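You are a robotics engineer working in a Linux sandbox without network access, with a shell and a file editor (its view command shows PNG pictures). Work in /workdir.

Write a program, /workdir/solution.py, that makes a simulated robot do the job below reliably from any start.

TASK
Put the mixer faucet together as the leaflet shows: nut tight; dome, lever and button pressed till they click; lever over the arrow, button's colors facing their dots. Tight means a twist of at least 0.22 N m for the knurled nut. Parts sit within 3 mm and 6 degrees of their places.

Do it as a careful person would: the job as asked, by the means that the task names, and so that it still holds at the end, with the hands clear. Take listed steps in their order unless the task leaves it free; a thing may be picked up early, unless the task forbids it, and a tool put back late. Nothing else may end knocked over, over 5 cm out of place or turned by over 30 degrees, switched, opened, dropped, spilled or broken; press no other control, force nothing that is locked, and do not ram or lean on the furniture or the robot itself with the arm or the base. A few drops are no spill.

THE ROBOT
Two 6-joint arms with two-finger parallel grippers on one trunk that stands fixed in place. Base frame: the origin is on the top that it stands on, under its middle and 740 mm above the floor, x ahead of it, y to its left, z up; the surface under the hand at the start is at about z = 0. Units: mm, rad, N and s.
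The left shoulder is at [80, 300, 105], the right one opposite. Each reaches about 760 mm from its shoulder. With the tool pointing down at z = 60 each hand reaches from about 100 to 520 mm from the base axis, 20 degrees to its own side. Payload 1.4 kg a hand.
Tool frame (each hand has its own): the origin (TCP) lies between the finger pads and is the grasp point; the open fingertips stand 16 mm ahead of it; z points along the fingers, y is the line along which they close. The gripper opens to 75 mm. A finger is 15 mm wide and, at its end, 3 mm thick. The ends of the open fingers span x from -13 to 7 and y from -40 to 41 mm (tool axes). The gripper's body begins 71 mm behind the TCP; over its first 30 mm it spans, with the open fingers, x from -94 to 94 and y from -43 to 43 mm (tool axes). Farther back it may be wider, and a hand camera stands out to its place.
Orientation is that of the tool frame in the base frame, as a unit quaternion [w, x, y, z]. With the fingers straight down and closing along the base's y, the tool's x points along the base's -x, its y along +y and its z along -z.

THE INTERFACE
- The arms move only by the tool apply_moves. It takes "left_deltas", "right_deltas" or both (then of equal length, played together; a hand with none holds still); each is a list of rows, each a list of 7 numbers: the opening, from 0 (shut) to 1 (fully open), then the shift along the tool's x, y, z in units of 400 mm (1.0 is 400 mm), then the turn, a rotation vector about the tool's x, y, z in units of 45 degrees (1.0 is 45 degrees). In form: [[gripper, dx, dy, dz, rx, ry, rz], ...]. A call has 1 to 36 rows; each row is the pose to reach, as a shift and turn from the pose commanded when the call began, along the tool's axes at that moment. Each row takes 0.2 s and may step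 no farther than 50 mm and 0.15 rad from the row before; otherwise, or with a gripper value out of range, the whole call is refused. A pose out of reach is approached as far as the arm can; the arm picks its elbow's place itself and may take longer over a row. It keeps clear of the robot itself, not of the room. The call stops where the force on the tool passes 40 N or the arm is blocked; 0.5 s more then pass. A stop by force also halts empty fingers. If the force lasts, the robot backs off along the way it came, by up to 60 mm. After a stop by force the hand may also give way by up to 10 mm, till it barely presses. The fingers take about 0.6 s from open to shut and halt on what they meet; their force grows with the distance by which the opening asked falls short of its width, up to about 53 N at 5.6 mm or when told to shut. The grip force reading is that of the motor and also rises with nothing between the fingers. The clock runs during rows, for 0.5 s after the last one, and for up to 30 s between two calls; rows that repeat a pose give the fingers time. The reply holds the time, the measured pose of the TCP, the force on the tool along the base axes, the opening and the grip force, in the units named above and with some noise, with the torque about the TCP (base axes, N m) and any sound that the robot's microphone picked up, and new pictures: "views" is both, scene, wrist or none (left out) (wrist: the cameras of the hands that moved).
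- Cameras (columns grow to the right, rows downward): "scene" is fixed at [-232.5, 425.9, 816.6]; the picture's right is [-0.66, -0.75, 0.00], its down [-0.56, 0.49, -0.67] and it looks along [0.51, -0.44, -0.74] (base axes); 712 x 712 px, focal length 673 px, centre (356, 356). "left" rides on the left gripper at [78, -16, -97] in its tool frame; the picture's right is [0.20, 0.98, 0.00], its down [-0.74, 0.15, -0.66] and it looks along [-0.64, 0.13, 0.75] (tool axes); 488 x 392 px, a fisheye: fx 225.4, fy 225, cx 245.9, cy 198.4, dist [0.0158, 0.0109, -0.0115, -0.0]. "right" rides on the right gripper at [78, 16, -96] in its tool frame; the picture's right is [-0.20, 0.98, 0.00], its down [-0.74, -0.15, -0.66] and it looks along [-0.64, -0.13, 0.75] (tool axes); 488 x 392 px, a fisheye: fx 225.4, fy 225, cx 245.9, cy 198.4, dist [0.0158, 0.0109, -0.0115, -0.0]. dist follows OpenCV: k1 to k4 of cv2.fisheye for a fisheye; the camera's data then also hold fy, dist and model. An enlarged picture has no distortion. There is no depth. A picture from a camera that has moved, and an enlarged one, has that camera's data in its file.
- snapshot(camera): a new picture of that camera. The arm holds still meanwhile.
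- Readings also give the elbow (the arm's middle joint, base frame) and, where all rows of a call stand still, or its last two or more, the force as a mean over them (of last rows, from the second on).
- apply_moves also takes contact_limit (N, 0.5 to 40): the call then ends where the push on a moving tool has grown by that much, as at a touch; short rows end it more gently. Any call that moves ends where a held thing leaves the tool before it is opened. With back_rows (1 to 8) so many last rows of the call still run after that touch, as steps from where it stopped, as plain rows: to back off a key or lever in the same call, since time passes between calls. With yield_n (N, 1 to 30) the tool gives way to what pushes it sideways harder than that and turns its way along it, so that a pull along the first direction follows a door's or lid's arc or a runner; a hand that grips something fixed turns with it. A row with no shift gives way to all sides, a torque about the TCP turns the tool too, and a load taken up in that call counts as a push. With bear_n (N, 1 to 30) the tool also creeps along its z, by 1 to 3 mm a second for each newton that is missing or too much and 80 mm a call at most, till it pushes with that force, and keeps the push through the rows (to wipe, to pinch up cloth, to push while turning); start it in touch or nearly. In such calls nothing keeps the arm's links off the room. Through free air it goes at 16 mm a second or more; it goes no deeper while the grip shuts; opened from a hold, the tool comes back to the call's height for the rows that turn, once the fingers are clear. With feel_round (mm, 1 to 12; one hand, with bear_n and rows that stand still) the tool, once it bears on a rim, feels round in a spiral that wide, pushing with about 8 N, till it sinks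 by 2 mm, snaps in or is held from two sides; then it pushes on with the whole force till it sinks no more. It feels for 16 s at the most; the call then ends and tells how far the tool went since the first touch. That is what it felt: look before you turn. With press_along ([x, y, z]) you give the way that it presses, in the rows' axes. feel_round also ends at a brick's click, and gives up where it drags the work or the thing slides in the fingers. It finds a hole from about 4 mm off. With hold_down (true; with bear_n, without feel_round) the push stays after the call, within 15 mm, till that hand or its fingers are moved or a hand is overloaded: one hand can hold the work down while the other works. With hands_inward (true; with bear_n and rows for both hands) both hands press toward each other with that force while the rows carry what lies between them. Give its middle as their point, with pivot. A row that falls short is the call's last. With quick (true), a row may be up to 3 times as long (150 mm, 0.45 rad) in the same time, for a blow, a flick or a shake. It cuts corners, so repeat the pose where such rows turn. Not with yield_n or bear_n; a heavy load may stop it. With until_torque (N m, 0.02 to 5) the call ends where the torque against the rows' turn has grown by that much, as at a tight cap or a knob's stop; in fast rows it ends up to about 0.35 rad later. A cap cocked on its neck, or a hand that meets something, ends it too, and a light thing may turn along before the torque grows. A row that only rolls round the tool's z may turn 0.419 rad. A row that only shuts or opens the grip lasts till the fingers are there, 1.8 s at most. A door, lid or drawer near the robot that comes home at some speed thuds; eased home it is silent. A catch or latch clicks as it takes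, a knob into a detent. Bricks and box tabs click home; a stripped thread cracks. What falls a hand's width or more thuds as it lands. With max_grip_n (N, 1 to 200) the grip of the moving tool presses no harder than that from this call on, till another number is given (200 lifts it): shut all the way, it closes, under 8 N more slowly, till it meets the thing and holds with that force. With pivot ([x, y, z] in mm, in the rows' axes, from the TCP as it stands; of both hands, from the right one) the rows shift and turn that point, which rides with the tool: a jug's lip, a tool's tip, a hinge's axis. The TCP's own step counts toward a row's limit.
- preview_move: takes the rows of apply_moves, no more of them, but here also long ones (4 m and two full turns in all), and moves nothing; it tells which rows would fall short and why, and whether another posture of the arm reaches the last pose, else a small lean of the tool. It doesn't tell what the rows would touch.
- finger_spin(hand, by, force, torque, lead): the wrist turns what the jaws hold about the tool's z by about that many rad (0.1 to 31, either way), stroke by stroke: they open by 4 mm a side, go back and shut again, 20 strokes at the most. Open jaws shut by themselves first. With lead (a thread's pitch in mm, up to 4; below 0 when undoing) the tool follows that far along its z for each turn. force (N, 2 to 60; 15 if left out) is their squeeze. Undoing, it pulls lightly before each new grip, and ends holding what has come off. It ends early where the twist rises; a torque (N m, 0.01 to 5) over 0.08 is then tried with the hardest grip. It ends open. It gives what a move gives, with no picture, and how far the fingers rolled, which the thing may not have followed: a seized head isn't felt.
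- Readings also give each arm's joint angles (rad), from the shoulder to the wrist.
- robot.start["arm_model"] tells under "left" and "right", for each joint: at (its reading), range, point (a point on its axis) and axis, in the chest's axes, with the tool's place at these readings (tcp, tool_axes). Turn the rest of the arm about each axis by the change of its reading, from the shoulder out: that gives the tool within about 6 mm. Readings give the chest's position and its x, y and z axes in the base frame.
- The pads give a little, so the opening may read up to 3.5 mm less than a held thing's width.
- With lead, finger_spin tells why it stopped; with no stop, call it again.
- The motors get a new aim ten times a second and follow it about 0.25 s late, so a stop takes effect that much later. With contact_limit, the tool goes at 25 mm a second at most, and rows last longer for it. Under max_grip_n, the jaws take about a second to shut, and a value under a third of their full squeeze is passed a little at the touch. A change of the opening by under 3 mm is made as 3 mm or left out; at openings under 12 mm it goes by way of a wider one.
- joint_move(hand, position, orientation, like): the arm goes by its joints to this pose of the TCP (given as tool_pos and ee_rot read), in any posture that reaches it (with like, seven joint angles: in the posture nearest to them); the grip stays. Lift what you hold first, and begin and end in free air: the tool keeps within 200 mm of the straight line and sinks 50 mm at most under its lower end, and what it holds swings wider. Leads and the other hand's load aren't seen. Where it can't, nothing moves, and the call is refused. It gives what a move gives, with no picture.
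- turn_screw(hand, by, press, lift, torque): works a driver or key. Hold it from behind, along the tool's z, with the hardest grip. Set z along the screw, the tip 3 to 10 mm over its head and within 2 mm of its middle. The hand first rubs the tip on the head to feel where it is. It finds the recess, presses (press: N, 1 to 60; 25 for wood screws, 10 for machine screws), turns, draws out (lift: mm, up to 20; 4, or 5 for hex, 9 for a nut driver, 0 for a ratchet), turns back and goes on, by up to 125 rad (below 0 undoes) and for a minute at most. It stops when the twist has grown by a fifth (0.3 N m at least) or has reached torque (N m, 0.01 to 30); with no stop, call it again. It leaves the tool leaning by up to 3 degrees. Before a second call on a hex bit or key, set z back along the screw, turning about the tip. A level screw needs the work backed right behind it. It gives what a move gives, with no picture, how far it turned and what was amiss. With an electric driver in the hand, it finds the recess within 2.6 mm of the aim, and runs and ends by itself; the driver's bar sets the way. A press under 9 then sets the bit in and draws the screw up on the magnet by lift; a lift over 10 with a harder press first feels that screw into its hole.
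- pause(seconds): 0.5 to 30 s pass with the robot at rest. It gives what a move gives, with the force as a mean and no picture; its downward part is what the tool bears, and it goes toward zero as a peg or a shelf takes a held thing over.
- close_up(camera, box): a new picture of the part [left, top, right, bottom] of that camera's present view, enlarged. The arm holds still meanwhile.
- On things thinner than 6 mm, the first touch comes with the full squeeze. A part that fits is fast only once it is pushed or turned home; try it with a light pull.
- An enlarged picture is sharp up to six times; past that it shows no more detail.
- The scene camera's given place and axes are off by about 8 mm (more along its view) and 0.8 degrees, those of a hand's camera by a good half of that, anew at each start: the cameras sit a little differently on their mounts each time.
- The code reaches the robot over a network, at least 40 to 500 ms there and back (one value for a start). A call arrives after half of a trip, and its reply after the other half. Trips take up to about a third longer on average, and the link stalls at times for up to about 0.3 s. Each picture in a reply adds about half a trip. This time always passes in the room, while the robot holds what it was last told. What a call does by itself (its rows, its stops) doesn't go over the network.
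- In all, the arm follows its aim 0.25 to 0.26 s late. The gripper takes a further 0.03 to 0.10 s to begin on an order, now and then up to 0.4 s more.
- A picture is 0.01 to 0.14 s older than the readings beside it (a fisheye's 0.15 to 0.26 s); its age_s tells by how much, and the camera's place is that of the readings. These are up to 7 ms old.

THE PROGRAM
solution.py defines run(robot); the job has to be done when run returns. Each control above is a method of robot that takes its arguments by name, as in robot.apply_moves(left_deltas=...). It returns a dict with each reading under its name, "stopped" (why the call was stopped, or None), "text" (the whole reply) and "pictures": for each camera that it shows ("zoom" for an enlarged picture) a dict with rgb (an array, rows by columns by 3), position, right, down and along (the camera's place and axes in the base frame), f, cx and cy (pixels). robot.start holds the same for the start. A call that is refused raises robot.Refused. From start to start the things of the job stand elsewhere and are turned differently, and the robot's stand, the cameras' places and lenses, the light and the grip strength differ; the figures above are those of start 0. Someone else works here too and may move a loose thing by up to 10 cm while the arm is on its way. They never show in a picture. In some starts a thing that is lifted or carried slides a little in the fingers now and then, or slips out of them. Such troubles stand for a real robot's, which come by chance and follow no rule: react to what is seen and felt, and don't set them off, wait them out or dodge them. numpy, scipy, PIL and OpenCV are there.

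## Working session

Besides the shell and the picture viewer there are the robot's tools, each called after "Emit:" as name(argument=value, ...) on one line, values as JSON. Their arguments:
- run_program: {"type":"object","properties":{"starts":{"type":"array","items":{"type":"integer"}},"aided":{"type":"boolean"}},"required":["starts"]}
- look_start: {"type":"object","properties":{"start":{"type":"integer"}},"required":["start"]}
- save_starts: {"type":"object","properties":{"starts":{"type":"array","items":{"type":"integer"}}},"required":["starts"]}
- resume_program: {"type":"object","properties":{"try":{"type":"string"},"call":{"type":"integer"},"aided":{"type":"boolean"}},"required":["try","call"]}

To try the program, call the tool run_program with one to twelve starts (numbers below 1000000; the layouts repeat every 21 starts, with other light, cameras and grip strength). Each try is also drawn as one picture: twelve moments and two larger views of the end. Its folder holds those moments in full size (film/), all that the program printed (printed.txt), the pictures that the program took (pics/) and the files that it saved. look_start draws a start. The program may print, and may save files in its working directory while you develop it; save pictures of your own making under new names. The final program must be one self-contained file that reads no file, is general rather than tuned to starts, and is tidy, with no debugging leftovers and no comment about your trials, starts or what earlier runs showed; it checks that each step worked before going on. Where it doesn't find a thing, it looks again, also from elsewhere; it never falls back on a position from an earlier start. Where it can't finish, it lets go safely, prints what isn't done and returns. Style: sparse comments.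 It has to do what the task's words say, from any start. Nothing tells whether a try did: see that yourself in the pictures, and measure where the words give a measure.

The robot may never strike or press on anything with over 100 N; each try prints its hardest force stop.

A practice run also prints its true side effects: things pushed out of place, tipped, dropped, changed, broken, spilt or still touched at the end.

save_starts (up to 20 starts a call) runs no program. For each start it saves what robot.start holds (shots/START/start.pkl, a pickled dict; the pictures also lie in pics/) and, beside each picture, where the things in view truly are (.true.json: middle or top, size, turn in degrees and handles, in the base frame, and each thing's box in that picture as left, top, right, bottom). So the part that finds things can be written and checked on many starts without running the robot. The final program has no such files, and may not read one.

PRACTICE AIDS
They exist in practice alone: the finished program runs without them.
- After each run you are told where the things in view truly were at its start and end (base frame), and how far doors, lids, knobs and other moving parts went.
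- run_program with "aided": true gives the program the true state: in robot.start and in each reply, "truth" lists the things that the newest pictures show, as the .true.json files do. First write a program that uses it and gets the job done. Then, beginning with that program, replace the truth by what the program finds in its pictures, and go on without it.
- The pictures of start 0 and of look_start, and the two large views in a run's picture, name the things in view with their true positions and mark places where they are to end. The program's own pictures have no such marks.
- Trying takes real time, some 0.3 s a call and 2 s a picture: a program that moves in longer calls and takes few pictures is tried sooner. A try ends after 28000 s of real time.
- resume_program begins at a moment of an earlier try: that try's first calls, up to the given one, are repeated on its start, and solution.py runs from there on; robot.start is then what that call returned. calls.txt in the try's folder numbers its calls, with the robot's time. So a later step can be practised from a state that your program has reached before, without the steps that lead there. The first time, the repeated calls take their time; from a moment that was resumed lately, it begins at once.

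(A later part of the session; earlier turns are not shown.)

```bash
cd /workdir; cat src/d_arm.py
```

```text
# ---------------------------------------------------------------- the arms

DEBUG = False
LOW = np.array([-2.583, -1.536, 0.035, -1.536, 0.035, -2.059])
HIGH = np.array([3.019, 2.059, 3.054, 1.536, 3.107, 2.059])
WRIST_TO_TCP = np.array([44, 0, 166.3])
SAG = rad([0, 0.06, 0.14, 0.2, 0.75, 0.5])
STIFFNESS = np.array([85, 85, 85, 10, 10, 10])


def links(side, q):
    """The frames of the six joints and of the tool; side is 1 for the left arm, -1 for the right."""
    q = np.moveaxis(q, -1, 0)
    steps = (shift(60, 300 * side, 105) @ turn(0, 0, -side * q[0]),
             shift(20, 0, 0) @ turn(0, q[1], 0),
             shift(0, 0, 264) @ turn(0, q[2] - np.pi / 2, 0),
             shift(245, 0, 60) @ turn(0, q[3] - np.pi / 2, 0),
             shift(0, 0, -74) @ turn(side * (q[4] - np.pi / 2), 0, 0),
             turn(0, 0, side * q[5]),
             np.diag([-1, 1, -1, 1]) @ shift(*WRIST_TO_TCP))
    return np.array(list(itertools.accumulate(steps, np.matmul)))


def joints(side, T):
    """Joint angles for tool poses; nan where the arm is too short."""
    x, y, z = np.moveaxis(at(T, -WRIST_TO_TCP) - [60, 300 * side, 105], -1, 0)
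    azimuth = np.arctan2(y, x)
    R = turn(0, 0, -azimuth) @ T
    pitch = np.arctan2(R[..., 0, 2], -R[..., 2, 2])
    yaw = np.arcsin(np.clip(R[..., 1, 2], -1, 1))
    r, z = np.hypot(x, y) - 20 - 74 * np.sin(pitch), z + 74 * np.cos(pitch)
    c = (264 ** 2 + r * r + z * z - 245 ** 2 - 60 ** 2) / (2 * 264 * np.hypot(r, z))
    upper = np.pi / 2 - np.arctan2(z, r) - np.arccos(np.where(abs(c) < 0.995, c, np.nan))
    fore = np.pi / 2 - np.arctan2(z - 264 * np.cos(upper), r - 264 * np.sin(upper)) + np.arctan2(60, 245)
    back = turn(0, -pitch, 0).swapaxes(-1, -2) @ R
    roll = np.arctan2(back[..., 0, 1], -back[..., 0, 0])
    return vector(-azimuth * side, upper, fore - upper, np.pi - pitch - fore, np.pi / 2 + side * yaw, -side * roll)


def levers(side, frames, point, force):
    """The torque (N m) that a force at a point puts on each joint."""
    axes = np.array([s * F[..., :3, i] for F, i, s in zip(frames, (2, 1, 1, 1, 0, 2), (-side, 1, 1, 1, side, side))])
    return np.moveaxis((np.cross(point - frames[:6, ..., :3, 3], force) * axes).sum(-1), 0, -1) / 1000


def weight(side, q):
    frames = links(side, np.nan_to_num(q))
    masses = ((1, [0, 0, 132], 12), (2, [122, 0, 30], 9), (3, [0, 0, -37], 4), (5, [-5, 0, -60], 10))
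    return sum(levers(side, frames, at(frames[i], p), -m * UP) * (np.arange(6) <= i) for i, p, m in masses)


def room(q):
    """How far the joints are from their stops."""
    return np.nan_to_num(np.minimum(q - LOW, HIGH - q).min(-1), nan=-1.0)


def finger(width, side):
    """Points on both faces of a finger, in the tool's frame."""
    points = []
    for z in (16, 11, 5, -3, -12, -22, -33, -45, -56):
        back, thickness = np.interp(z, [-58, -52, -39, 16], [-96, -80, -58, -6]), np.interp(z, [-55, -10, 16], [24, 7, 3])
        for x in np.linspace(back, 6.5, int((6.5 - back) / (4 + (16 - z) / 7)) + 1):
            points += [(x, side * (width / 2 + y), z) for y in (0, thickness)]
    return np.array(points)


def hand(width, side):
    """Balls (x, y, z, radius) that make up a hand."""
    fingers = np.r_[finger(width, 1), finger(width, -1)]
    palm = [(x, y, -73, 15) for x in np.linspace(-81, -7, 5) for y in np.linspace(-1, 1, 5) * max(28, width / 2 + 9)]
    motor = [(-44, 0, z, 33) for z in (-110, -140, -170, -200)]
    camera = [(x, -16 * side * x / 84, -108, 12) for x in (10, 32, 54)] + [(84, -16 * side, -104, 22)]
    return np.r_[np.c_[fingers, np.zeros(len(fingers))], palm, motor, camera]


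class Arm:
    """One arm. Its poses are true ones in the block's frame: the readings, put right by calibration."""

    def __init__(self, robot, name, sounds):
        self.robot, self.name, self.sounds, self.side = robot, name, sounds, 1 if name == "left" else -1
        self.lens = {k: v for k, v in robot.start["pictures"][name].items() if k != "rgb"}
        self.offsets, self.sag, self.stand = np.zeros(6), SAG, np.eye(4)
        self.read(robot.start)
        self.aim = self.motors.copy()
        self.given_mount = inv(links(self.side, self.motors)[-1]) @ camera_pose(self.lens)
        self.mount = self.given_mount
        self.opening, self.lead, self.load, self.hold = self.width, np.zeros(6), None, None

    def read(self, reply):
        self.reply = reply
        angles = np.delete(reply[self.name + "_joint angles"], 2)
        q = joints(self.side, pose(links(self.side, angles)[-1, :3, :3], reply[self.name + "_tool_pos"]))
        self.motors = q if abs(q - angles).max() < 0.02 else angles
        self.width = reply[self.name + "_grip_width"]
        self.force = np.array(reply[self.name + "_ft_force"])

    def listen(self, reply):
        for line in reply["text"].splitlines():
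            if line.startswith("heard"):
                self.sounds += re.findall("snap|click|pop", line)

    def frames(self, motors):
        return self.stand @ links(self.side, motors + self.offsets + self.sag * weight(self.side, motors))

    def tool_at(self, motors):
        return self.frames(motors)[-1]

    @property
    def tool(self):
        return self.tool_at(self.motors)

    @property
    def carried(self):
        return self.tool @ self.hold

    @property
    def base(self):
        return at(self.stand, [60, 300 * self.side, 0])

    def motors_for(self, T):
        q = joints(self.side, inv(self.stand) @ T) - self.offsets
        return q - self.sag * weight(self.side, q)

    def azimuth(self, point):
        return np.arctan2(point[1] - self.base[1], point[0] - self.base[0])

    def parking(self):
        azimuth = max(0.6 * self.side, np.arcsin(np.clip((WALL + 135 - self.base[1]) / 230, -1, 0.3)))
        return self.motors_for(shift(*self.base) @ turn(0, 0, azimuth) @ shift(230, 0, 240) @ leaning(0, rad(25)))

    def rows(self, aims):
        steps = inv(links(self.side, self.aim)[-1]) @ links(self.side, aims)[-1]
        rows = np.c_[np.full(len(steps), min(self.opening / 75, 1.0)), steps[:, :3, 3] / 400, rotvec(steps) / (np.pi / 4)]
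        return {self.name + "_deltas": rows.tolist()}

    def allows(self, T):
        """Whether the robot, which keeps its hands off its body, lets the tool come down to this pose with a little to spare."""
        nearer = shift(*6 * unit((self.base - T[:3, 3]) * [1, 1, 0])) @ T
        aims = self.motors_for(np.array([raised(T, 35), T, nearer]))
        way = np.linspace(self.aim, aims[0], 7)[1:-1]
        way[:, 2] = np.minimum(way[:, 2], 1.7)
        try:
            text = self.robot.preview_move(**self.rows(np.r_[way, aims[room(aims) > 0]]))["text"]
        except self.robot.Refused:
            return True
        return not re.search("row [678]: [^;]*body", text)

    def play(self, aims, **options):
        """Runs through joint aims. Gives why the robot stopped, or None."""
        aims = np.array(aims)
        for i in range(0, len(aims), 36):
            try:
                self.read(self.robot.apply_moves(**self.rows(aims[i:i + 36]), **options))
            except self.robot.Refused as refusal:
                raise Trouble(f"the {self.name} arm refused a move: {refusal}") from refusal
            self.aim = aims[i:i + 36][-1]
            self.listen(self.reply)
            if self.load and self.width < self.load.width - 7:
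                part = self.unload()
                part.lose()
                self.slacken()
                raise Trouble(f"the {part.name} slipped out")
            if self.reply["stopped"]:
                self.slacken()
                break
        return self.reply["stopped"]

    def slacken(self):
        self.aim, self.lead = self.motors.copy(), np.zeros(6)

    def unload(self):
        part, self.load.pose, self.load = self.load, self.carried, None
        return part

    def go(self, aims):
        """A move through free air."""
        stop = self.play(aims)
        if stop:
            raise Trouble(f"the {self.name} arm stopped: {stop}")
        self.aim = np.clip(self.aim, self.motors - 0.03, self.motors + 0.03)
        self.lead = self.aim - self.motors

    def grip(self, opening, **options):
        self.opening = opening
        return self.play([self.aim] * 2, **options)

    def trace(self, poses, push=0.0, **options):
        """Runs through tool poses, allowing for the joints' friction and bearing down with this force."""
        poses = np.reshape(poses, (-1, 4, 4))
        q = self.motors_for(poses)
        if room(q).min() < 0:
            raise Trouble(f"out of the {self.name} arm's reach")
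        path = [self.aim]
        for aim in q + self.lead + levers(self.side, self.frames(q), poses[:, :3, 3], -push * UP) / STIFFNESS:
            path += self.swing(path[-1], aim)
        return self.play(path[1:] + path[-1:], **options)

    def creep(self, T):
        """A step that also makes up for what the last one fell short."""
        if self.trace(T):
            raise Trouble(f"the {self.name} hand met something")
        self.lead = np.clip(self.aim - self.motors, -0.04, 0.04)

    def descend(self, T, point, tolerance):
        """Brings a point of the tool down to its place in ever shorter steps, so that the joints do not reverse."""
        tries = 4
        for _ in range(24):
            miss = at(self.tool, point) - at(T, point)
            centred = norm(miss[:2]) < tolerance
            if DEBUG: print("     ", miss, self.force)
            if miss[2] < tolerance:
                tries -= 1
                if centred or not tries:
                    return miss
            self.creep(raised(T, max(0.55 * miss[2] - (tolerance if centred else 0.2), min(miss[2] - 0.2, 0))))
        raise Trouble(f"the {self.name} hand does not get down")

    def rise(self, height):
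        """Straight up, as far as the arm reaches."""
        aims = self.motors_for(between(self.tool, raised(self.tool, height), 10))
        path = [self.aim]
        for aim in itertools.takewhile(lambda q: room(q) > 0, aims):
            path += self.swing(path[-1], aim)
        self.go(path)

    def swing(self, a, b):
        """Joint aims from a to b, in steps that a row may take."""
        for n in itertools.count(int(abs(b - a).max() / 0.1) + 1):
            aims = a + np.outer(0.5 - 0.5 * np.cos(np.linspace(0, np.pi, n + 1)), b - a)
            tools = links(self.side, aims)[-1]
            steps = inv(tools[:-1]) @ tools[1:]
            if norm(steps[:, :3, 3], axis=1).max() < 40 and norm(rotvec(steps), axis=1).max() < 0.13:
                return list(aims[1:])

    def fisheye(self, C):
        r = np.maximum(np.hypot(C[..., 0], C[..., 1]), 1e-9)
        a = np.arctan2(r, C[..., 2])
        a = a * np.polyval([*self.lens["dist"][::-1], 1], np.minimum(a * a, 2))
        return C[..., :2] * (a / r)[..., None] * [self.lens["f"], self.lens["fy"]] + [self.lens["cx"], self.lens["cy"]]

    def look(self, points, margin=6):
        """An enlarged picture that holds these points."""
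        uv = self.fisheye(at(inv(self.tool @ self.mount), points))
        low = np.clip(uv.min(0) - margin, [30, 0], [420, 300])
        high = np.clip(uv.max(0) + margin, low + 30, [458, 340])
        reply = self.robot.close_up(camera=self.name, box=[int(v) for v in (*low, *high)])
        self.listen(reply)
        picture = reply["pictures"]["zoom"]
        motors = joints(self.side, camera_pose(picture) @ inv(self.given_mount))
        self.motors = motors if np.isfinite(motors).all() else self.motors
        view = View(picture, self.tool @ self.mount)
        view.motors = self.motors
        for side in (1, -1):
            view.blank(at(self.tool, finger(self.width - 2, side) * [1.05, 1.03, 1.05]))
        return view

    def calibrate(self, views, blocks):
        """Fits joint offsets, sag, camera mount and stand to the block's poses in these views."""
        motors, cameras = np.array([v.motors for v in views]), inv(blocks) @ np.array([v.camera for v in views])
        spread = np.r_[[0.015] * 3, [0.04] * 3, [0.007] * 3, [4] * 3, [0.03] * 3, [20] * 3, SAG * 0.4 + 1e-5]
        stand, base = self.stand, self.base

        def misses(x):
            self.offsets, self.mount = x[:6], self.given_mount @ twist(x[6:12])
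            self.stand, self.sag = about(base, twist(x[12:18])) @ stand, SAG + x[18:]
            D = inv(cameras) @ self.tool_at(motors) @ self.mount
            return np.r_[D[:, :3, 3].ravel(), 250 * rotvec(D).ravel(), 0.5 * x / spread]

        x = least_squares(misses, np.zeros(len(spread)), x_scale=spread, loss="soft_l1").x
        return np.sqrt(np.mean(misses(x)[:3 * len(motors)] ** 2))
```

```bash
cd /workdir; cat src/e_cell.py
```

```text
# ---------------------------------------------------------------- planning

LIFT, MARGIN = 70.0, 22.0
RISES = np.array([0, 12, 35, LIFT])
UNSEEN = 130.0  # how high a thing that is not yet found may stand


def grasps(part):
    """Tool poses in the part's frame, and what speaks against each. A round part gets those of one azimuth only."""
    height, dislike, lean = np.array([(*grip, lean) for grip in part.grips.items() for lean in rad(range(-34, 80, 7))]).T
    poses = fingertips(0, lean, 8 * lean - 6.5 * np.sign(lean), height)
    dislike += ((lean - rad(20)) / rad(25)) ** 2
    if part.fallen and part.waists:
        waist, lean = np.reshape(np.meshgrid(part.waists, rad(range(-180, 180, 8))), (2, -1))
        poses, dislike = shift(0, 0, waist) @ leaning(0, lean) @ shift(0, 0, min(part.width / 4, 6) - 16), 0 * lean
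    azimuths = rad(range(0, 360, 10) if part.keyed else [0])
    poses = (shift(part.grip_x, 0, 0) @ turn(0, 0, azimuths)[:, None] @ poses).reshape(-1, 4, 4)
    balls = hand(part.width + 4, 0)
    free = (part.shape.distance(at(poses, balls[:, :3]), balls[:, 3] + 5) - balls[:, 3]).min(1) > 0.5
    return poses[free], np.tile(dislike, len(azimuths))[free]


def spread(edges, places):
    """Least costs of getting to each place and each hold, from given costs at places. Edges: by arm, place and grasp."""
    for _ in range(4):
        holds = (places[:, None] + edges).min(1, keepdims=True)
        places = np.minimum(places, (holds + edges).min((0, 2)))
    return places[:, None], holds


class Cell:
    """What stands where, and how the arms get round it."""

    def __init__(self, arms):
        self.arms, self.parts, self.trays = arms, kit(), []
        self.block = Thing("block", BLOCK, np.eye(4))
        self.dice = np.random.default_rng(0)

    def other(self, arm):
        return self.arms[arm is self.arms[0]]

    def things(self, skip=None):
        held = [arm.load for arm in self.arms]
        return [self.block] + self.trays + [p for p in self.parts if p.pose is not None and p not in held and p is not skip]

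    def floor(self, points):
        inside = [(abs(at(inv(tray.pose), points) - tray.shape.middle) < tray.shape.half)[..., :2].all(-1) for tray in self.trays]
        return FLOOR * np.any(inside + [np.zeros(points.shape[:-1], bool)], axis=0)

    def distances(self, arm, points, radii, skip=None, parked=True):
        """Least distances of sets of balls to the leaflet's zone, the robot, each thing and the wall."""
        other = self.other(arm)
        frames = other.frames(other.parking() if parked and not other.load else other.motors)
        solids = [(LEAFLET_ZONE, np.eye(4)), (MAST, arm.stand), (PLINTH, shift(*arm.base)), (PLINTH, shift(*other.base)),
                  (UPPER_ARM, frames[1]), (FOREARM, frames[2]), (HAND, frames[-1])]
        solids += [(thing.shape, thing.pose) for thing in self.things(skip)]
        return np.stack([shape.gap(T, points, radii) for shape, T in solids] + [(points[..., 1] - radii - WALL).min(-1)], -1)

    def gaps(self, arm, motors, opening, skip=None, parked=True):
        """As distances, for the arm and its load; then to its own upper arm and to the table. The fingers close on skip."""
        frames, balls = arm.frames(motors), hand(opening, arm.side)
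        if skip:
            closed = hand(skip.width, arm.side)
            balls = np.r_[balls, closed[closed[:, 2] > -40]]
        if arm.load and arm.load is not skip:
            balls = np.r_[balls, np.pad(at(arm.hold, arm.load.shape.skin), ((0, 0), (0, 1)))]
        points, radii = at(frames[-1], balls[:, :3]), balls[:, 3]
        links_ = np.concatenate([at(frames[2], np.linspace([0, 0, 30], [245, 0, 60], 5)), frames[4][..., None, :3, 3]], -2)
        rest = self.distances(arm, np.concatenate([points, links_], -2), np.r_[radii, [42] * 6], skip, parked)
        ground = FLOOR if all(part.pose is not None for part in self.parts) else UNSEEN
        height = points[..., 2] - radii - ground + np.interp(balls[:, 2], [-30, 16], [0, 12])
        return np.concatenate([rest, vector(UPPER_ARM.gap(frames[1], points, radii), height.min(-1))], -1)

    def strain(self, arm, part, poses, grips, rises):
        """What the floor and the arm's reach have against grasps on the part in these poses; inf if they rule one out."""
        tools = poses @ grips
        floor = np.minimum(at(poses, part.shape.skin)[..., 2].min(-1), FLOOR + 1)
        corners = [(x, side * part.width / 2, z) for x, z in ((-6, 16), (6, 16), (-96, -58), (100, -88)) for side in (1, -1)]
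        ok = at(tools, corners)[..., 2].min(-1) > floor - 1
        slack = np.zeros(ok.shape)
        if ok.any():
            slack[ok] = room(arm.motors_for(raised(tools[ok][:, None], rises[[0, -1]]))).min(-1)
        return np.where(slack > 0.06, 1.5 * np.exp((0.06 - slack) / 0.1) + 4 * tools[..., 2, 1] ** 2, np.inf)

    def risk(self, arm, part, poses, grips, rises):
        """What the things around have against each pair of a pose and a grasp, with the hand coming from above."""
        motors = np.nan_to_num(arm.motors_for(raised((poses @ grips)[:, None], rises)))
        balls = hand(part.opening, arm.side)
        own = part.shape.gap(poses[:, None], at(arm.tool_at(motors), balls[:, :3]), balls[:, 3])
        gaps = np.c_[self.gaps(arm, motors, part.opening, part).min(1), own.min(1)]
        risk = 6 * np.exp(-np.maximum(gaps[:, 1:], 0) / 2.2).sum(1) + np.maximum(10 - gaps[:, 0], 0) / 12
        return np.where(gaps[:, 1:].min(1) > 0.5, risk, np.inf)

    def effort(self, arm, part, poses, grips):
        """Strain and risk together, by pose and grasp."""
        cost = self.strain(arm, part, poses[:, None], grips, RISES)
        pairs = np.argwhere(np.isfinite(cost))
        for first in range(0, len(pairs), 400):
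            p, g = pairs[first:first + 400].T
            cost[p, g] += self.risk(arm, part, poses[p], grips[g], RISES)
        return cost

    def choose(self, part, poses, grips, dislike):
        """The arm and grasp that suit the part in all these poses, or None."""
        costs = [self.effort(arm, part, poses, grips).max(0) + dislike + norm(arm.base - part.pose[:3, 3]) / 200
                 + self.dice.uniform(0, 0.2, len(grips)) for arm in self.arms]
        index, grip = np.unravel_index(np.argmin(costs), np.shape(costs))
        return (self.arms[index], grips[grip]) if np.isfinite(costs).any() else None

    def free_spots(self, part, attitude):
        """Poses in which the part could be set down."""
        grid = np.stack(np.meshgrid(np.arange(-170, 70, 15), np.arange(-420, 421, 15), [0]), -1).reshape(-1, 3)
        grid = grid[self.distances(self.arms[0], grid[:, None] + 9 * UP, np.array([40]), part).min(-1) > 5]
        wishes = np.array([part.pose[:3, 3], [-125, 0, 0], [-40, 140, 0], [-40, -140, 0]])
        spots = grid[np.unique(norm(grid[:, None] - wishes, axis=-1).argmin(0))]
        yaws = rad(range(0, 360, 20) if part.keyed or tilt(attitude) > 0.1 else [0])
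        poses = part.resting(*spots.T[:2, :, None], yaws, self.floor(spots)[:, None], attitude).reshape(-1, 4, 4)
        poses = poses[self.distances(self.arms[0], at(poses, part.shape.skin), np.zeros(1), part).min(-1) > 12]
        return poses[np.ptp(self.floor(at(poses, part.shape.skin)), axis=1) == 0]

    def way_out(self, ring):
        """For a ring that is hemmed in so that fingers fit on no two sides: its poses on a way into the open. Else None."""
        angles = rad(np.arange(0, 360, 10))
        ways, skin = vector(np.cos(angles), np.sin(angles), 0), ring.points()
        sides = ring.middle() * [1, 1, 0] + (ring.width / 2 + 8) * ways + (skin[:, 2].min() + 6) * UP
        gaps = self.distances(self.arms[0], sides[:, None], np.zeros(1), ring)[:, 1:].min(1)
        if gaps.reshape(2, -1).min(0).max() > 4:
            return None
        paths = shift(*(ways[:, None] * np.linspace(0, 40, 6)[:, None]).T).swapaxes(0, 1) @ ring.pose
        gaps = self.distances(self.arms[0], at(paths, ring.shape.skin), np.zeros(1), ring)[..., 1:].min(-1)
        gains = gaps[:, 1:].min(1) + gaps[:, -1] - 2 * gaps[:, 0]
        return paths[gains.argmax()] if gains.max() > 5 else None

    def ways_up(self, part):
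        """Poses that take a fallen part a quarter turn toward standing, and what speaks against each. It may tip the rest of the way."""
        rests = part.rests[:1] if tilt(part.pose) < rad(125) else [rest for rest in part.rests if abs(rest[2, 2]) < 0.3]
        ways = [(T, tip / 8) for rest in rests for tip in (0, 12, 24)
                for T in self.free_spots(part, rest @ turn(*rad(tip) * unit(np.cross(part.pose[2, :3], rest[2, :3]))))]
        return np.reshape([T for T, _ in ways], (-1, 4, 4)), np.array([penalty for _, penalty in ways])

    def plan(self, part, targets, penalties, above):
        """Gives the arm and grasp that move the part, and its next pose: one of the targets, or a stop on the way."""
        plans = []
        for roundabout, (rank, spare) in itertools.product((False, True), enumerate(SPARES)):
            part.opening = part.width + spare
            stops = self.free_spots(part, pose(part.pose[:3, :3], 0) if part.fallen else part.rests[0]) if roundabout else targets[:0]
            cost, *plan = self.cheapest(part, targets, penalties, above, stops)
            plans.append((cost + 2.5 * rank, part.opening, plan))
            self.cost, part.opening, plan = min(plans, key=lambda p: p[0])
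            if self.cost < 8:
                break
        if not np.isfinite(self.cost):
            raise Trouble(f"no hand can move the {part.name}")
        return plan

    def cheapest(self, part, targets, penalties, above, stops):
        """Searches the graph of places and holds. The risk of a link is worked out only once it lies on a promising way."""
        grips, dislike = grasps(part)
        holders = [arm for arm in self.arms if arm.load]
        if holders:
            grips, dislike = np.r_[[inv(holders[0].hold)], grips], np.r_[0, dislike]
        places = np.r_[[part.pose], targets, stops][:, None] @ turn(0, 0, rad([0] if part.keyed else range(0, 360, 10)))
        rises = np.array([RISES] + [[0, 15, above / 2, above]] * len(targets) + [RISES] * len(stops))
        start, end = np.full((2, len(places)), np.inf)
        start[0], end[1:len(targets) + 1] = 0, penalties
        # Links are indexed by arm, place, the round part's turn about its axis, and grasp.
        cost = np.array([[self.strain(arm, part, poses[:, None], grips, heights) for poses, heights in zip(places, rises)] for arm in self.arms])
        cost += (dislike + 1) / 2 + self.dice.uniform(0, 0.02, cost.shape)
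        for T in part.failed_grasps:
            cost[:, 0] += 5 * np.exp(-(norm(rotvec(inv(T) @ places[0][:, None] @ grips), axis=-1) / 0.3) ** 2)
        known, refusals = np.isinf(cost), 0
        if holders:
            cost[:, 0], known[:, 0] = np.inf, True
            cost[self.arms.index(holders[0]), 0, 0, 0] = 0
        while True:
            (to_place, to_hold), (from_place, from_hold) = (spread(cost.min(2), ends) for ends in (start, end))
            if np.isinf(from_place[0, 0]):
                return (np.inf,)
            through = cost + np.minimum(to_place + from_hold, to_hold + from_place)[:, :, None]
            through[:, 0] -= 2
            links_ = np.argwhere(~known & (through < from_place[0, 0] + 1))
            links_ = links_[np.argsort(through[tuple(links_.T)])[:400]]
            if len(links_) and through[tuple(links_[0])] < from_place[0, 0] + 1e-6:
                for a, arm in enumerate(self.arms):
                    _, p, t, g = links_[links_[:, 0] == a].T
                    if len(p):
                        cost[a, p, t, g] += self.risk(arm, part, places[p, t], grips[g], rises[p])
                known[tuple(links_.T)] = True
                continue
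            way, p = [], 0
            while from_place[p, 0] < end[p] and len(way) < 8:
                a, t, g = np.unravel_index((cost[:, p] + from_hold).argmin(), cost[:, p].shape)
                way.append((a, p, t, g))
                p, t = np.unravel_index((cost[a, :, :, g] + from_place).argmin(), cost[a, :, :, g].shape)
                way.append((a, p, t, g))
            refused = [(a, p, t, g) for a, p, t, g in way[len(holders):]
                       if refusals < 60 and not self.arms[a].allows(places[p, t] @ grips[g])]
            if not refused:
                (a, _, spin, g), (_, p, t, _) = way[:2]
                relabel = inv(part.pose) @ places[0, spin]
                return from_place[0, 0], self.arms[a], relabel @ grips[g], places[p, t] @ inv(relabel)
            cost[refused[0]], refusals = np.inf, refusals + 1

    def viewpoint(self, arm, point, distance, elevation, radius, skip=None):
        """What speaks against the best place for looking at a point, and its joint angles."""
        azimuth, lean, roll, up, across, far = self.dice.uniform([-2.6, -0.6, -0.5, 0.42, -0.3, 0.95], [2.6, 1.2, 0.5, 0.62, 0.3, 1.4], (2500, 6)).T
        cameras = leaning(arm.azimuth(point) + azimuth, lean) @ turn(roll, 0, 0) @ arm.mount
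        ways = (cameras[:, :3, :3] @ unit(vector(across, -up, 1))[..., None])[..., 0]
        cameras[:, :3, 3] = point - ways * (distance * far)[:, None]
        motors = arm.motors_for(cameras @ inv(arm.mount))
        cost = 4 * abs(np.arcsin(-ways[:, 2]) - elevation) + 4 * (far - 1) + 0.25 * norm(motors - arm.motors, axis=1) + abs(across)
        best = np.argsort(np.where(room(motors) > 0.1, cost, np.inf))[:250]
        best = best[room(motors[best]) > 0.1]
        if not len(best):
            return np.inf, None
        along = np.linspace(0.1, 0.8, 15)
        rays = cameras[best, None, :3, 3] + ways[best, None] * (distance * far[best, None] * along)[..., None]
        sight = np.minimum(self.distances(arm, rays, radius * along, skip)[:, 1:].min(1),
                           UPPER_ARM.gap(arm.frames(motors[best])[1], rays, radius * along))
        cost = cost[best] + np.maximum(-sight, 0) / radius * 4 + np.where(self.gaps(arm, motors[best], arm.opening).min(1) > MARGIN, 0, np.inf)
        return cost.min(), motors[best[cost.argmin()]]

    def route(self, arm, goal):
        """Joint angles to pass on the way to the goal."""
        if room(goal) < 0:
            raise Trouble(f"out of the {arm.name} arm's reach")
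        opening = max(arm.opening, arm.width)
        ends = np.array([arm.motors, goal])
        end_gaps, end_tools = self.gaps(arm, ends, opening, parked=False), arm.tool_at(ends)
        lifts = np.clip(arm.motors_for(raised(end_tools[:, None], np.array([30, 75]))), LOW + 0.05, HIGH - 0.05)

        def clear(a, b):
            motors = np.linspace(a, b, int(norm((b - a) * [40, 40, 30, 20, 20, 10])) + 3)
            away = norm(arm.tool_at(motors)[:, None, :3, 3] - end_tools[:, :3, 3], axis=-1)
            need = np.minimum((end_gaps - 3 + 0.1 * away[..., None]).min(1), margin)
            return (self.gaps(arm, motors, opening, parked=False) >= need).all()

        for margin in (MARGIN, MARGIN / 2, 4):
            starts, goals = ([end] + [q for q in high if room(q) > 0 and clear(end, q)] for end, high in zip(ends, lifts))
            for a, b in itertools.product(starts, goals):
                if clear(a, b):
                    return [a, b, goal]
            share, spread = self.dice.uniform(-0.15, 1.15, (2, 600, 1)).clip(0, 1)
            vias = a + share * (b - a) + spread * (self.dice.normal(size=(600, 6)) * 0.4 + [0, -0.4, -0.1, 0, 0, 0])
            vias = vias[room(vias) > 0.1]
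            vias = vias[self.gaps(arm, vias, opening, parked=False).min(1) > margin + 5]
            early, late = [], []
            for via in vias[np.argsort(norm((vias[:, None] - ends) * [2, 2, 2, 1, 1, 0.5], axis=-1).sum(1))][:80]:
                leaves, arrives = clear(a, via), clear(via, b)
                if leaves and arrives:
                    return [a, via, b, goal]
                early += [via] * int(leaves)
                late += [via] * int(arrives)
            for first, second in itertools.product(early[:8], late[:8]):
                if clear(first, second):
                    return [a, first, second, b, goal]
        raise Trouble(f"the {arm.name} arm finds no way")
```

```bash
cd /workdir; sed -n 1,290p src/f_job.py
```

```text
# ---------------------------------------------------------------- the job

TILES = [(30, -400), (-140, -400), (-140, -210), (30, -210), (-140, 0), (30, 210), (-140, 210), (-140, 400), (30, 400)]
TWIST, PITCH = 0.35, 2.0


class Job:
    def __init__(self, robot):
        self.robot, self.sounds = robot, []
        self.arms = [Arm(robot, name, self.sounds) for name in ("left", "right")]
        self.cell = Cell(self.arms)
        self.parts, self.block = self.cell.parts, self.cell.block
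        self.granite, self.views, self.done = None, [], []

    # ---- getting about

    def travel(self, arm, goal):
        """Moves an arm to joint angles, with the other one out of the way."""
        other = self.cell.other(arm)
        if not other.load and abs(other.motors - other.parking()).max() > 0.1:
            self.move(other, other.parking())
        self.move(arm, goal)

    def move(self, arm, goal):
        aims, last = [arm.aim], arm.motors
        for stop in self.cell.route(arm, goal):
            if abs(stop - last).max() > 1e-6:
                aims, last = aims + arm.swing(aims[-1], stop) + [stop], stop
        arm.go(aims[1:] + [goal])

    def turn_to(self, point, radius, distance, elevation, arms=None, skip=None):
        """Brings the camera that is best placed to bear on a point, and gives its arm."""
        options = [(*self.cell.viewpoint(arm, point, distance, elevation, radius, skip), arm) for arm in arms or self.arms]
        cost, motors, arm = min(options, key=lambda option: option[0])
        if not np.isfinite(cost):
            raise NoView("no camera gets a view")
        self.travel(arm, motors)
        return arm

    def look_at(self, point, radius, *where):
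        return self.turn_to(point, radius, *where).look(point + radius * np.r_[np.eye(3), -np.eye(3)])

    # ---- finding things

    def find_block(self):
        """Lays the world frame on the block. Till it is found, the arms keep well away from the table's far sides."""
        stand = shift(-260, -90, 0)
        for arm in self.arms:
            arm.stand = stand
        picture = self.robot.start["pictures"]["scene"]
        views = itertools.chain([View(picture, stand @ camera_pose(picture))],
                                (self.look_at(vector(20, y, 0), 160, 360, rad(60), self.arms[:1]) for y in (-120, 0, -240, -60, -180)))
        for view in views:
            T = spot_block(view)
            if T is not None:
                for arm in self.arms:
                    arm.stand = inv(level(T)) @ stand
                return
        raise Trouble("the faucet block is not found")

    def calibrate(self):
        shots = []
        for arm in self.arms:
            for motors in self.postures(arm):
                self.travel(arm, motors)
                view = arm.look(SLAB_CORNERS, 20)
                T = spot_block(view)
                if T is not None:
                    shots.append((arm, view, fit([view], BLOCK, T, [0.3] * 3 + [40] * 3, (6, 4, 3, 2, 1.5, 1, 1))[0]))
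        self.granite = Granite([view for _, view, _ in shots], [T for *_, T in shots])
        shots = [(arm, view, self.granite.track(view, T)) for arm, view, T in shots]
        for arm in self.arms:
            own = [(view, T) for owner, view, T in shots if owner is arm and T is not None]
            if len(own) < 6:
                raise Trouble(f"the {arm.name} camera does not see the block well enough")
            print(f"{arm.name} arm calibrated to {arm.calibrate(*zip(*own)):.1f} mm")

    def postures(self, arm):
        """Unlike postures in which the camera sees the block."""
        x, y, z, azimuth, lean, roll = self.cell.dice.uniform([-170, -80, 170, -1.9, -0.6, -0.5], [30, 240, 280, 1.9, 0.8, 0.5], (8000, 6)).T
        tools = shift(x, arm.side * y, z) @ leaning(arm.azimuth([0, 0]) + azimuth, lean) @ turn(roll, 0, 0)
        motors, eyes = arm.motors_for(tools), at(tools, arm.mount[:3, 3])
        uv = arm.fisheye(at(inv(tools @ arm.mount), MARKS))
        motors = motors[(room(motors) > 0.08) & ((uv > [90, 35]) & (uv < [400, 150])).all((1, 2))
                        & (eyes[:, 2] > 0.6 * norm(eyes, axis=1)) & (eyes[:, 0] < -20)]
        gaps = self.cell.gaps(arm, motors, arm.opening)
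        motors = motors[np.delete(gaps, [4, 5, 6], 1).min(1) > MARGIN]
        chosen = [motors[norm(motors - motors.mean(0), axis=1).argmin()]]
        while len(chosen) < 11:
            chosen.append(motors[norm((motors[:, None] - chosen) * [2, 2, 2, 2, 1.5, 1], axis=-1).min(1).argmax()])
        return chosen[:1] + sorted(chosen[1:], key=lambda q: q[5])

    def overview(self, x, y):
        view = self.look_at(vector(x, y, 10), 160, 330, rad(62))
        view.blank(at(self.block.pose, BLOCK.skin[BLOCK.skin[:, 2] < SLAB + 1]))
        return view

    def survey(self):
        self.views = []
        for x, y in TILES:
            with contextlib.suppress(NoView):
                self.views.append(self.overview(x, y))
        self.cell.trays = spot_trays(self.views)
        note_trays(self)

    def sightings(self, part, views):
        known = [thing for thing in self.cell.things() if thing not in self.cell.trays]
        found = [sighting for view in views for sighting in sightings(view, part, known, self.cell.dice)]
        return [poses for _, poses in sorted(found, key=lambda sighting: -sighting[0])]

    def find(self, part):
        """Looks closely wherever the wide views hint at the part; takes new ones if that fails."""
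        part.lose()
        for attempt in range(4):
            if attempt or not self.views:
                self.survey()
            elif part.last_seen is not None:
                self.views = [self.overview(*at(part.last_seen, part.shape.middle)[:2])]
            tried = []
            for poses in self.sightings(part, self.views):
                point = at(poses[0], part.shape.middle)
                if len(tried) < 4 and all(norm(point - other) > 30 for other in tried):
                    tried.append(point)
                    with contextlib.suppress(NoView):
                        if self.identify(part, point):
                            return
            if part.last_seen is not None and self.inspect(part):
                return
        raise Missing(f"the {part.name} is not found")

    def identify(self, part, point):
        view = self.look_at(point, norm(part.shape.half) + 25, 260, rad(65 if part.shape is CARTRIDGE else 50))
        for poses in self.sightings(part, [view])[:2]:
            poses = self.cell.dice.choice(poses, 3000)
            propped = poses @ about(part.shape.middle, twist((self.cell.dice.normal(size=(3000, 6)) * [0.25, 0.25, 0.25, 3, 3, 3]).T))
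            T, score = self.weigh(part, [view], poses, [0.08, 0.08, 0.1, 2.5, 2.5, 4], propped)
            score = (score + view.rate(part.shape, T[None], 1.2)[0]) / 2
            note("find", part, view, T, score)
            if score > part.clear:
                part.pose = lug_turn(view, T) if part.shape is CARTRIDGE else T
                return True
        return False

    def sharpen(self, part, views, guesses, doubt):
        """The part's pose near the guesses, and how well the views bear it out."""
        first = np.reshape(guesses, (-1, 4, 4))[0]
        screens = [thing for thing in self.cell.things(part) if norm(thing.middle() - first[:3, 3]) < 200]
        T, score = refine(views, part.shape, guesses, doubt, screens=screens)
        if part.shape is BUTTON and not part.fallen:
            return button_turn(views, T), score
        return T if part.keyed and part.shape is not BUTTON else T @ turn(0, 0, -heading(inv(first) @ T)), score

    def weigh(self, part, views, expected, doubt, unexpected):
        """As sharpen; one of the unexpected poses is taken only if it fits clearly better."""
        T, score = self.sharpen(part, views, expected, doubt)
        other, better = self.sharpen(part, views, unexpected, [0.06, 0.06, 0.09, 1.5, 1.5, 1.5])
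        print("   weigh", round(score, 2), round(better, 2), (inv(T) @ other)[:3, 3], np.degrees(rotvec(inv(T) @ other)))
        return (other, better) if better > score + 0.06 else (T, score)

    def sight_block(self, arm):
        """The block's pose as the arm now sees it. Follows the block if it has been moved."""
        view = arm.look(at(self.block.pose, SLAB_CORNERS), 10)
        T = self.granite.track(view, self.block.pose)
        if T is None:
            T = spot_block(view)
            T = None if T is None else self.granite.track(view, T)
        if T is None:
            return self.block.pose
        change = level(T) @ inv(self.block.pose)
        if norm(at(change, at(self.block.pose, SLAB_CORNERS)) - at(self.block.pose, SLAB_CORNERS), axis=1).max() > 6:
            for thing in [self.block] + self.done:
                thing.pose = change @ thing.pose
            raise Trouble("the block has moved")
        return T

    def inspect(self, part):
        """Measures where a part sits on the faucet, from more sides if it is not plainly in its seat; False if it is not there."""
        dice, views, results = self.cell.dice, [], []
        last = part.last_seen if part.pose is None else part.pose
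        seat = at_height(self.block.pose, part.seat) @ turn(0, 0, heading(inv(self.block.pose) @ last))
        highest = np.clip(last[2, 3], part.seat + 6, part.entry) + 6 - part.seat
        lift = dice.uniform(0, highest, 3000) * (np.arange(3000) % 3 > 0)
        x, y, roll, pitch, yaw = dice.normal(size=(5, 3000))
        upright = raised(seat, lift) @ turn(*[roll, pitch] * (0.015 + lift / 150), 0.1 * yaw)
        cocked = shift(2 * x, 2 * y, lift) @ seat @ about(part.shape.middle * UP, turn(0.35 * roll, 0.35 * pitch, 0.3 * yaw))
        size = norm(part.shape.half)
        for elevation in rad([50, 60, 40] if part.shape is BUTTON else [32, 42, 25]):
            arm = self.turn_to(at(seat, part.shape.middle), size, 170 + size, elevation, skip=part)
            T = self.sight_block(arm)
            views.append(arm.look(np.r_[at(seat, part.shape.skin), at(raised(seat, highest), part.shape.skin)], 12))
            views[-1].camera = self.block.pose @ inv(T) @ views[-1].camera
            T, score = self.weigh(part, views, upright, [0.025, 0.025, 0.05, 0.6, 0.6, 1.5], cocked)
            note("seat", part, views[-1], T, score)
            if score > 0.47 and T[2, 3] > part.seat - 2:
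                results.append(T)
                if score > 0.57 and self.seated(part, T):
                    break
        if results:
            part.pose = results[-1]
        return bool(results)

    def on_faucet(self, T):
        return norm((T - self.block.pose)[:2, 3]) < 12 and T[2, 3] > SLAB - 5

    def seated(self, part, T):
        return self.on_faucet(T) and T[2, 3] < part.seat + 2 + (part.drop + 2) * part.loose and tilt(T) < rad(5 + 3 * part.loose)

    def askew(self, part):
        return heading(inv(self.block.pose) @ part.pose)

    # ---- handling

    def targets(self, part):
        """The poses that a part should get to next, what speaks against each, and the height from which it comes."""
        if part.fallen:
            return *self.cell.ways_up(part), LIFT
        yaws = rad(range(-90, 91, 15) if part.shape is SPOUT else [0])
        lowest = part.seat + part.drop
        return at_height(self.block.pose, lowest) @ turn(0, 0, yaws), (yaws != 0) + abs(yaws) / 2, self.top() + 20 - lowest

    def top(self):
        return max(thing.points()[:, 2].max() for thing in [self.block] + self.done if thing.shape is not SPOUT)

    def take(self, arm, part, grasp):
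        """Closes the fingers on a part, looking at it again and again on the way down."""
        arm.opening = part.opening
        self.travel(arm, arm.motors_for(raised(part.pose @ grasp, LIFT)))
        for heights in ((35,), (20, 12), ()):
            view = arm.look(part.core(part.pose), 12)
            T, score = self.sharpen(part, [view], part.pose, [0.03, 0.03, 0.1, 4, 4, 2])
            note("pre", part, view, T, score)
            if score < 0.5:
                part.lose()
                raise Trouble(f"the {part.name} is no longer there")
            part.pose = T
            for height in heights:
                arm.creep(raised(T @ grasp, height))
        part.failed_grasps.append(T @ grasp)
        miss = arm.descend(T @ grasp, [0, 0, 12], 1.0)
        arm.grip(0, max_grip_n=200)
        print("  grasp miss", miss, "width", arm.width, arm.force)
        if not -4 < arm.width - part.width < 1.8:
            part.lose()
            raise Trouble(f"the fingers missed the {part.name}")
        part.failed_grasps.pop()
        arm.load, arm.hold = part, inv(arm.tool) @ T

    def release(self, arm):
        part = arm.unload()
        arm.grip(part.opening - 2)
        self.withdraw(arm)

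    def withdraw(self, arm):
        """Lifts a hand, with its load or with open fingers, clear of what lies under it."""
        if not arm.load and arm.opening == 0:
            arm.grip(arm.width + 8)
        low = (arm.carried if arm.load else arm.tool @ shift(0, 0, 16))[:3, 3]
        near = norm((low - self.block.pose[:3, 3])[:2]) < 60
        height = (self.top() + 25 if near else LIFT + 15) - low[2]
        if height > 5:
            arm.rise(height)

    def check_hold(self, arm):
        """Measures how the part lies in the fingers, and gives how far it has moved there."""
        part, guess = arm.load, arm.carried
        view = arm.look(part.core(guess), 16)
        x, z, pitch, yaw = (self.cell.dice.normal(size=(2500, 4)) * [6, 6, 0.15, 0.25 * part.keyed]).T
        slips = arm.tool @ shift(x, 0, z) @ about([0, 0, 10], turn(0, pitch, 0)) @ arm.hold @ turn(0, 0, yaw)
        T, score = self.weigh(part, [view], guess, [0.04] * 3 + [1.2] * 3, slips)
        note("hand", part, view, T, score)
        print("   moved in hand", (inv(guess) @ T)[:3, 3], np.degrees(rotvec(inv(guess) @ T)))
        arm.hold = inv(arm.tool) @ T
        return norm(at(T, part.shape.skin) - at(guess, part.shape.skin), axis=1).max()

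    def move_part(self, part):
        """Takes a part to the faucet, or to a stop on the way."""
        targets, penalties, above = self.targets(part)
        arm, grasp, goal = self.cell.plan(part, targets, penalties, above)
        print(part.name, arm.name, round(self.cell.cost, 1), "spare", part.opening - part.width, "h", at(grasp, [0, 0, 16])[2].round(), pp(goal), "lean", np.degrees(np.arcsin(-grasp[2, 0])).round())
        if not arm.load:
            self.take(arm, part, grasp)
            self.withdraw(arm)
        self.travel(arm, arm.motors_for(raised(goal, above if self.on_faucet(goal) else LIFT) @ inv(arm.hold)))
        if self.check_hold(arm) > 8:
            return
        if self.on_faucet(goal):
            checkpoint(self, "hover " + part.name)
            self.insert(arm, goal)
        else:
            fallen = part.fallen
```

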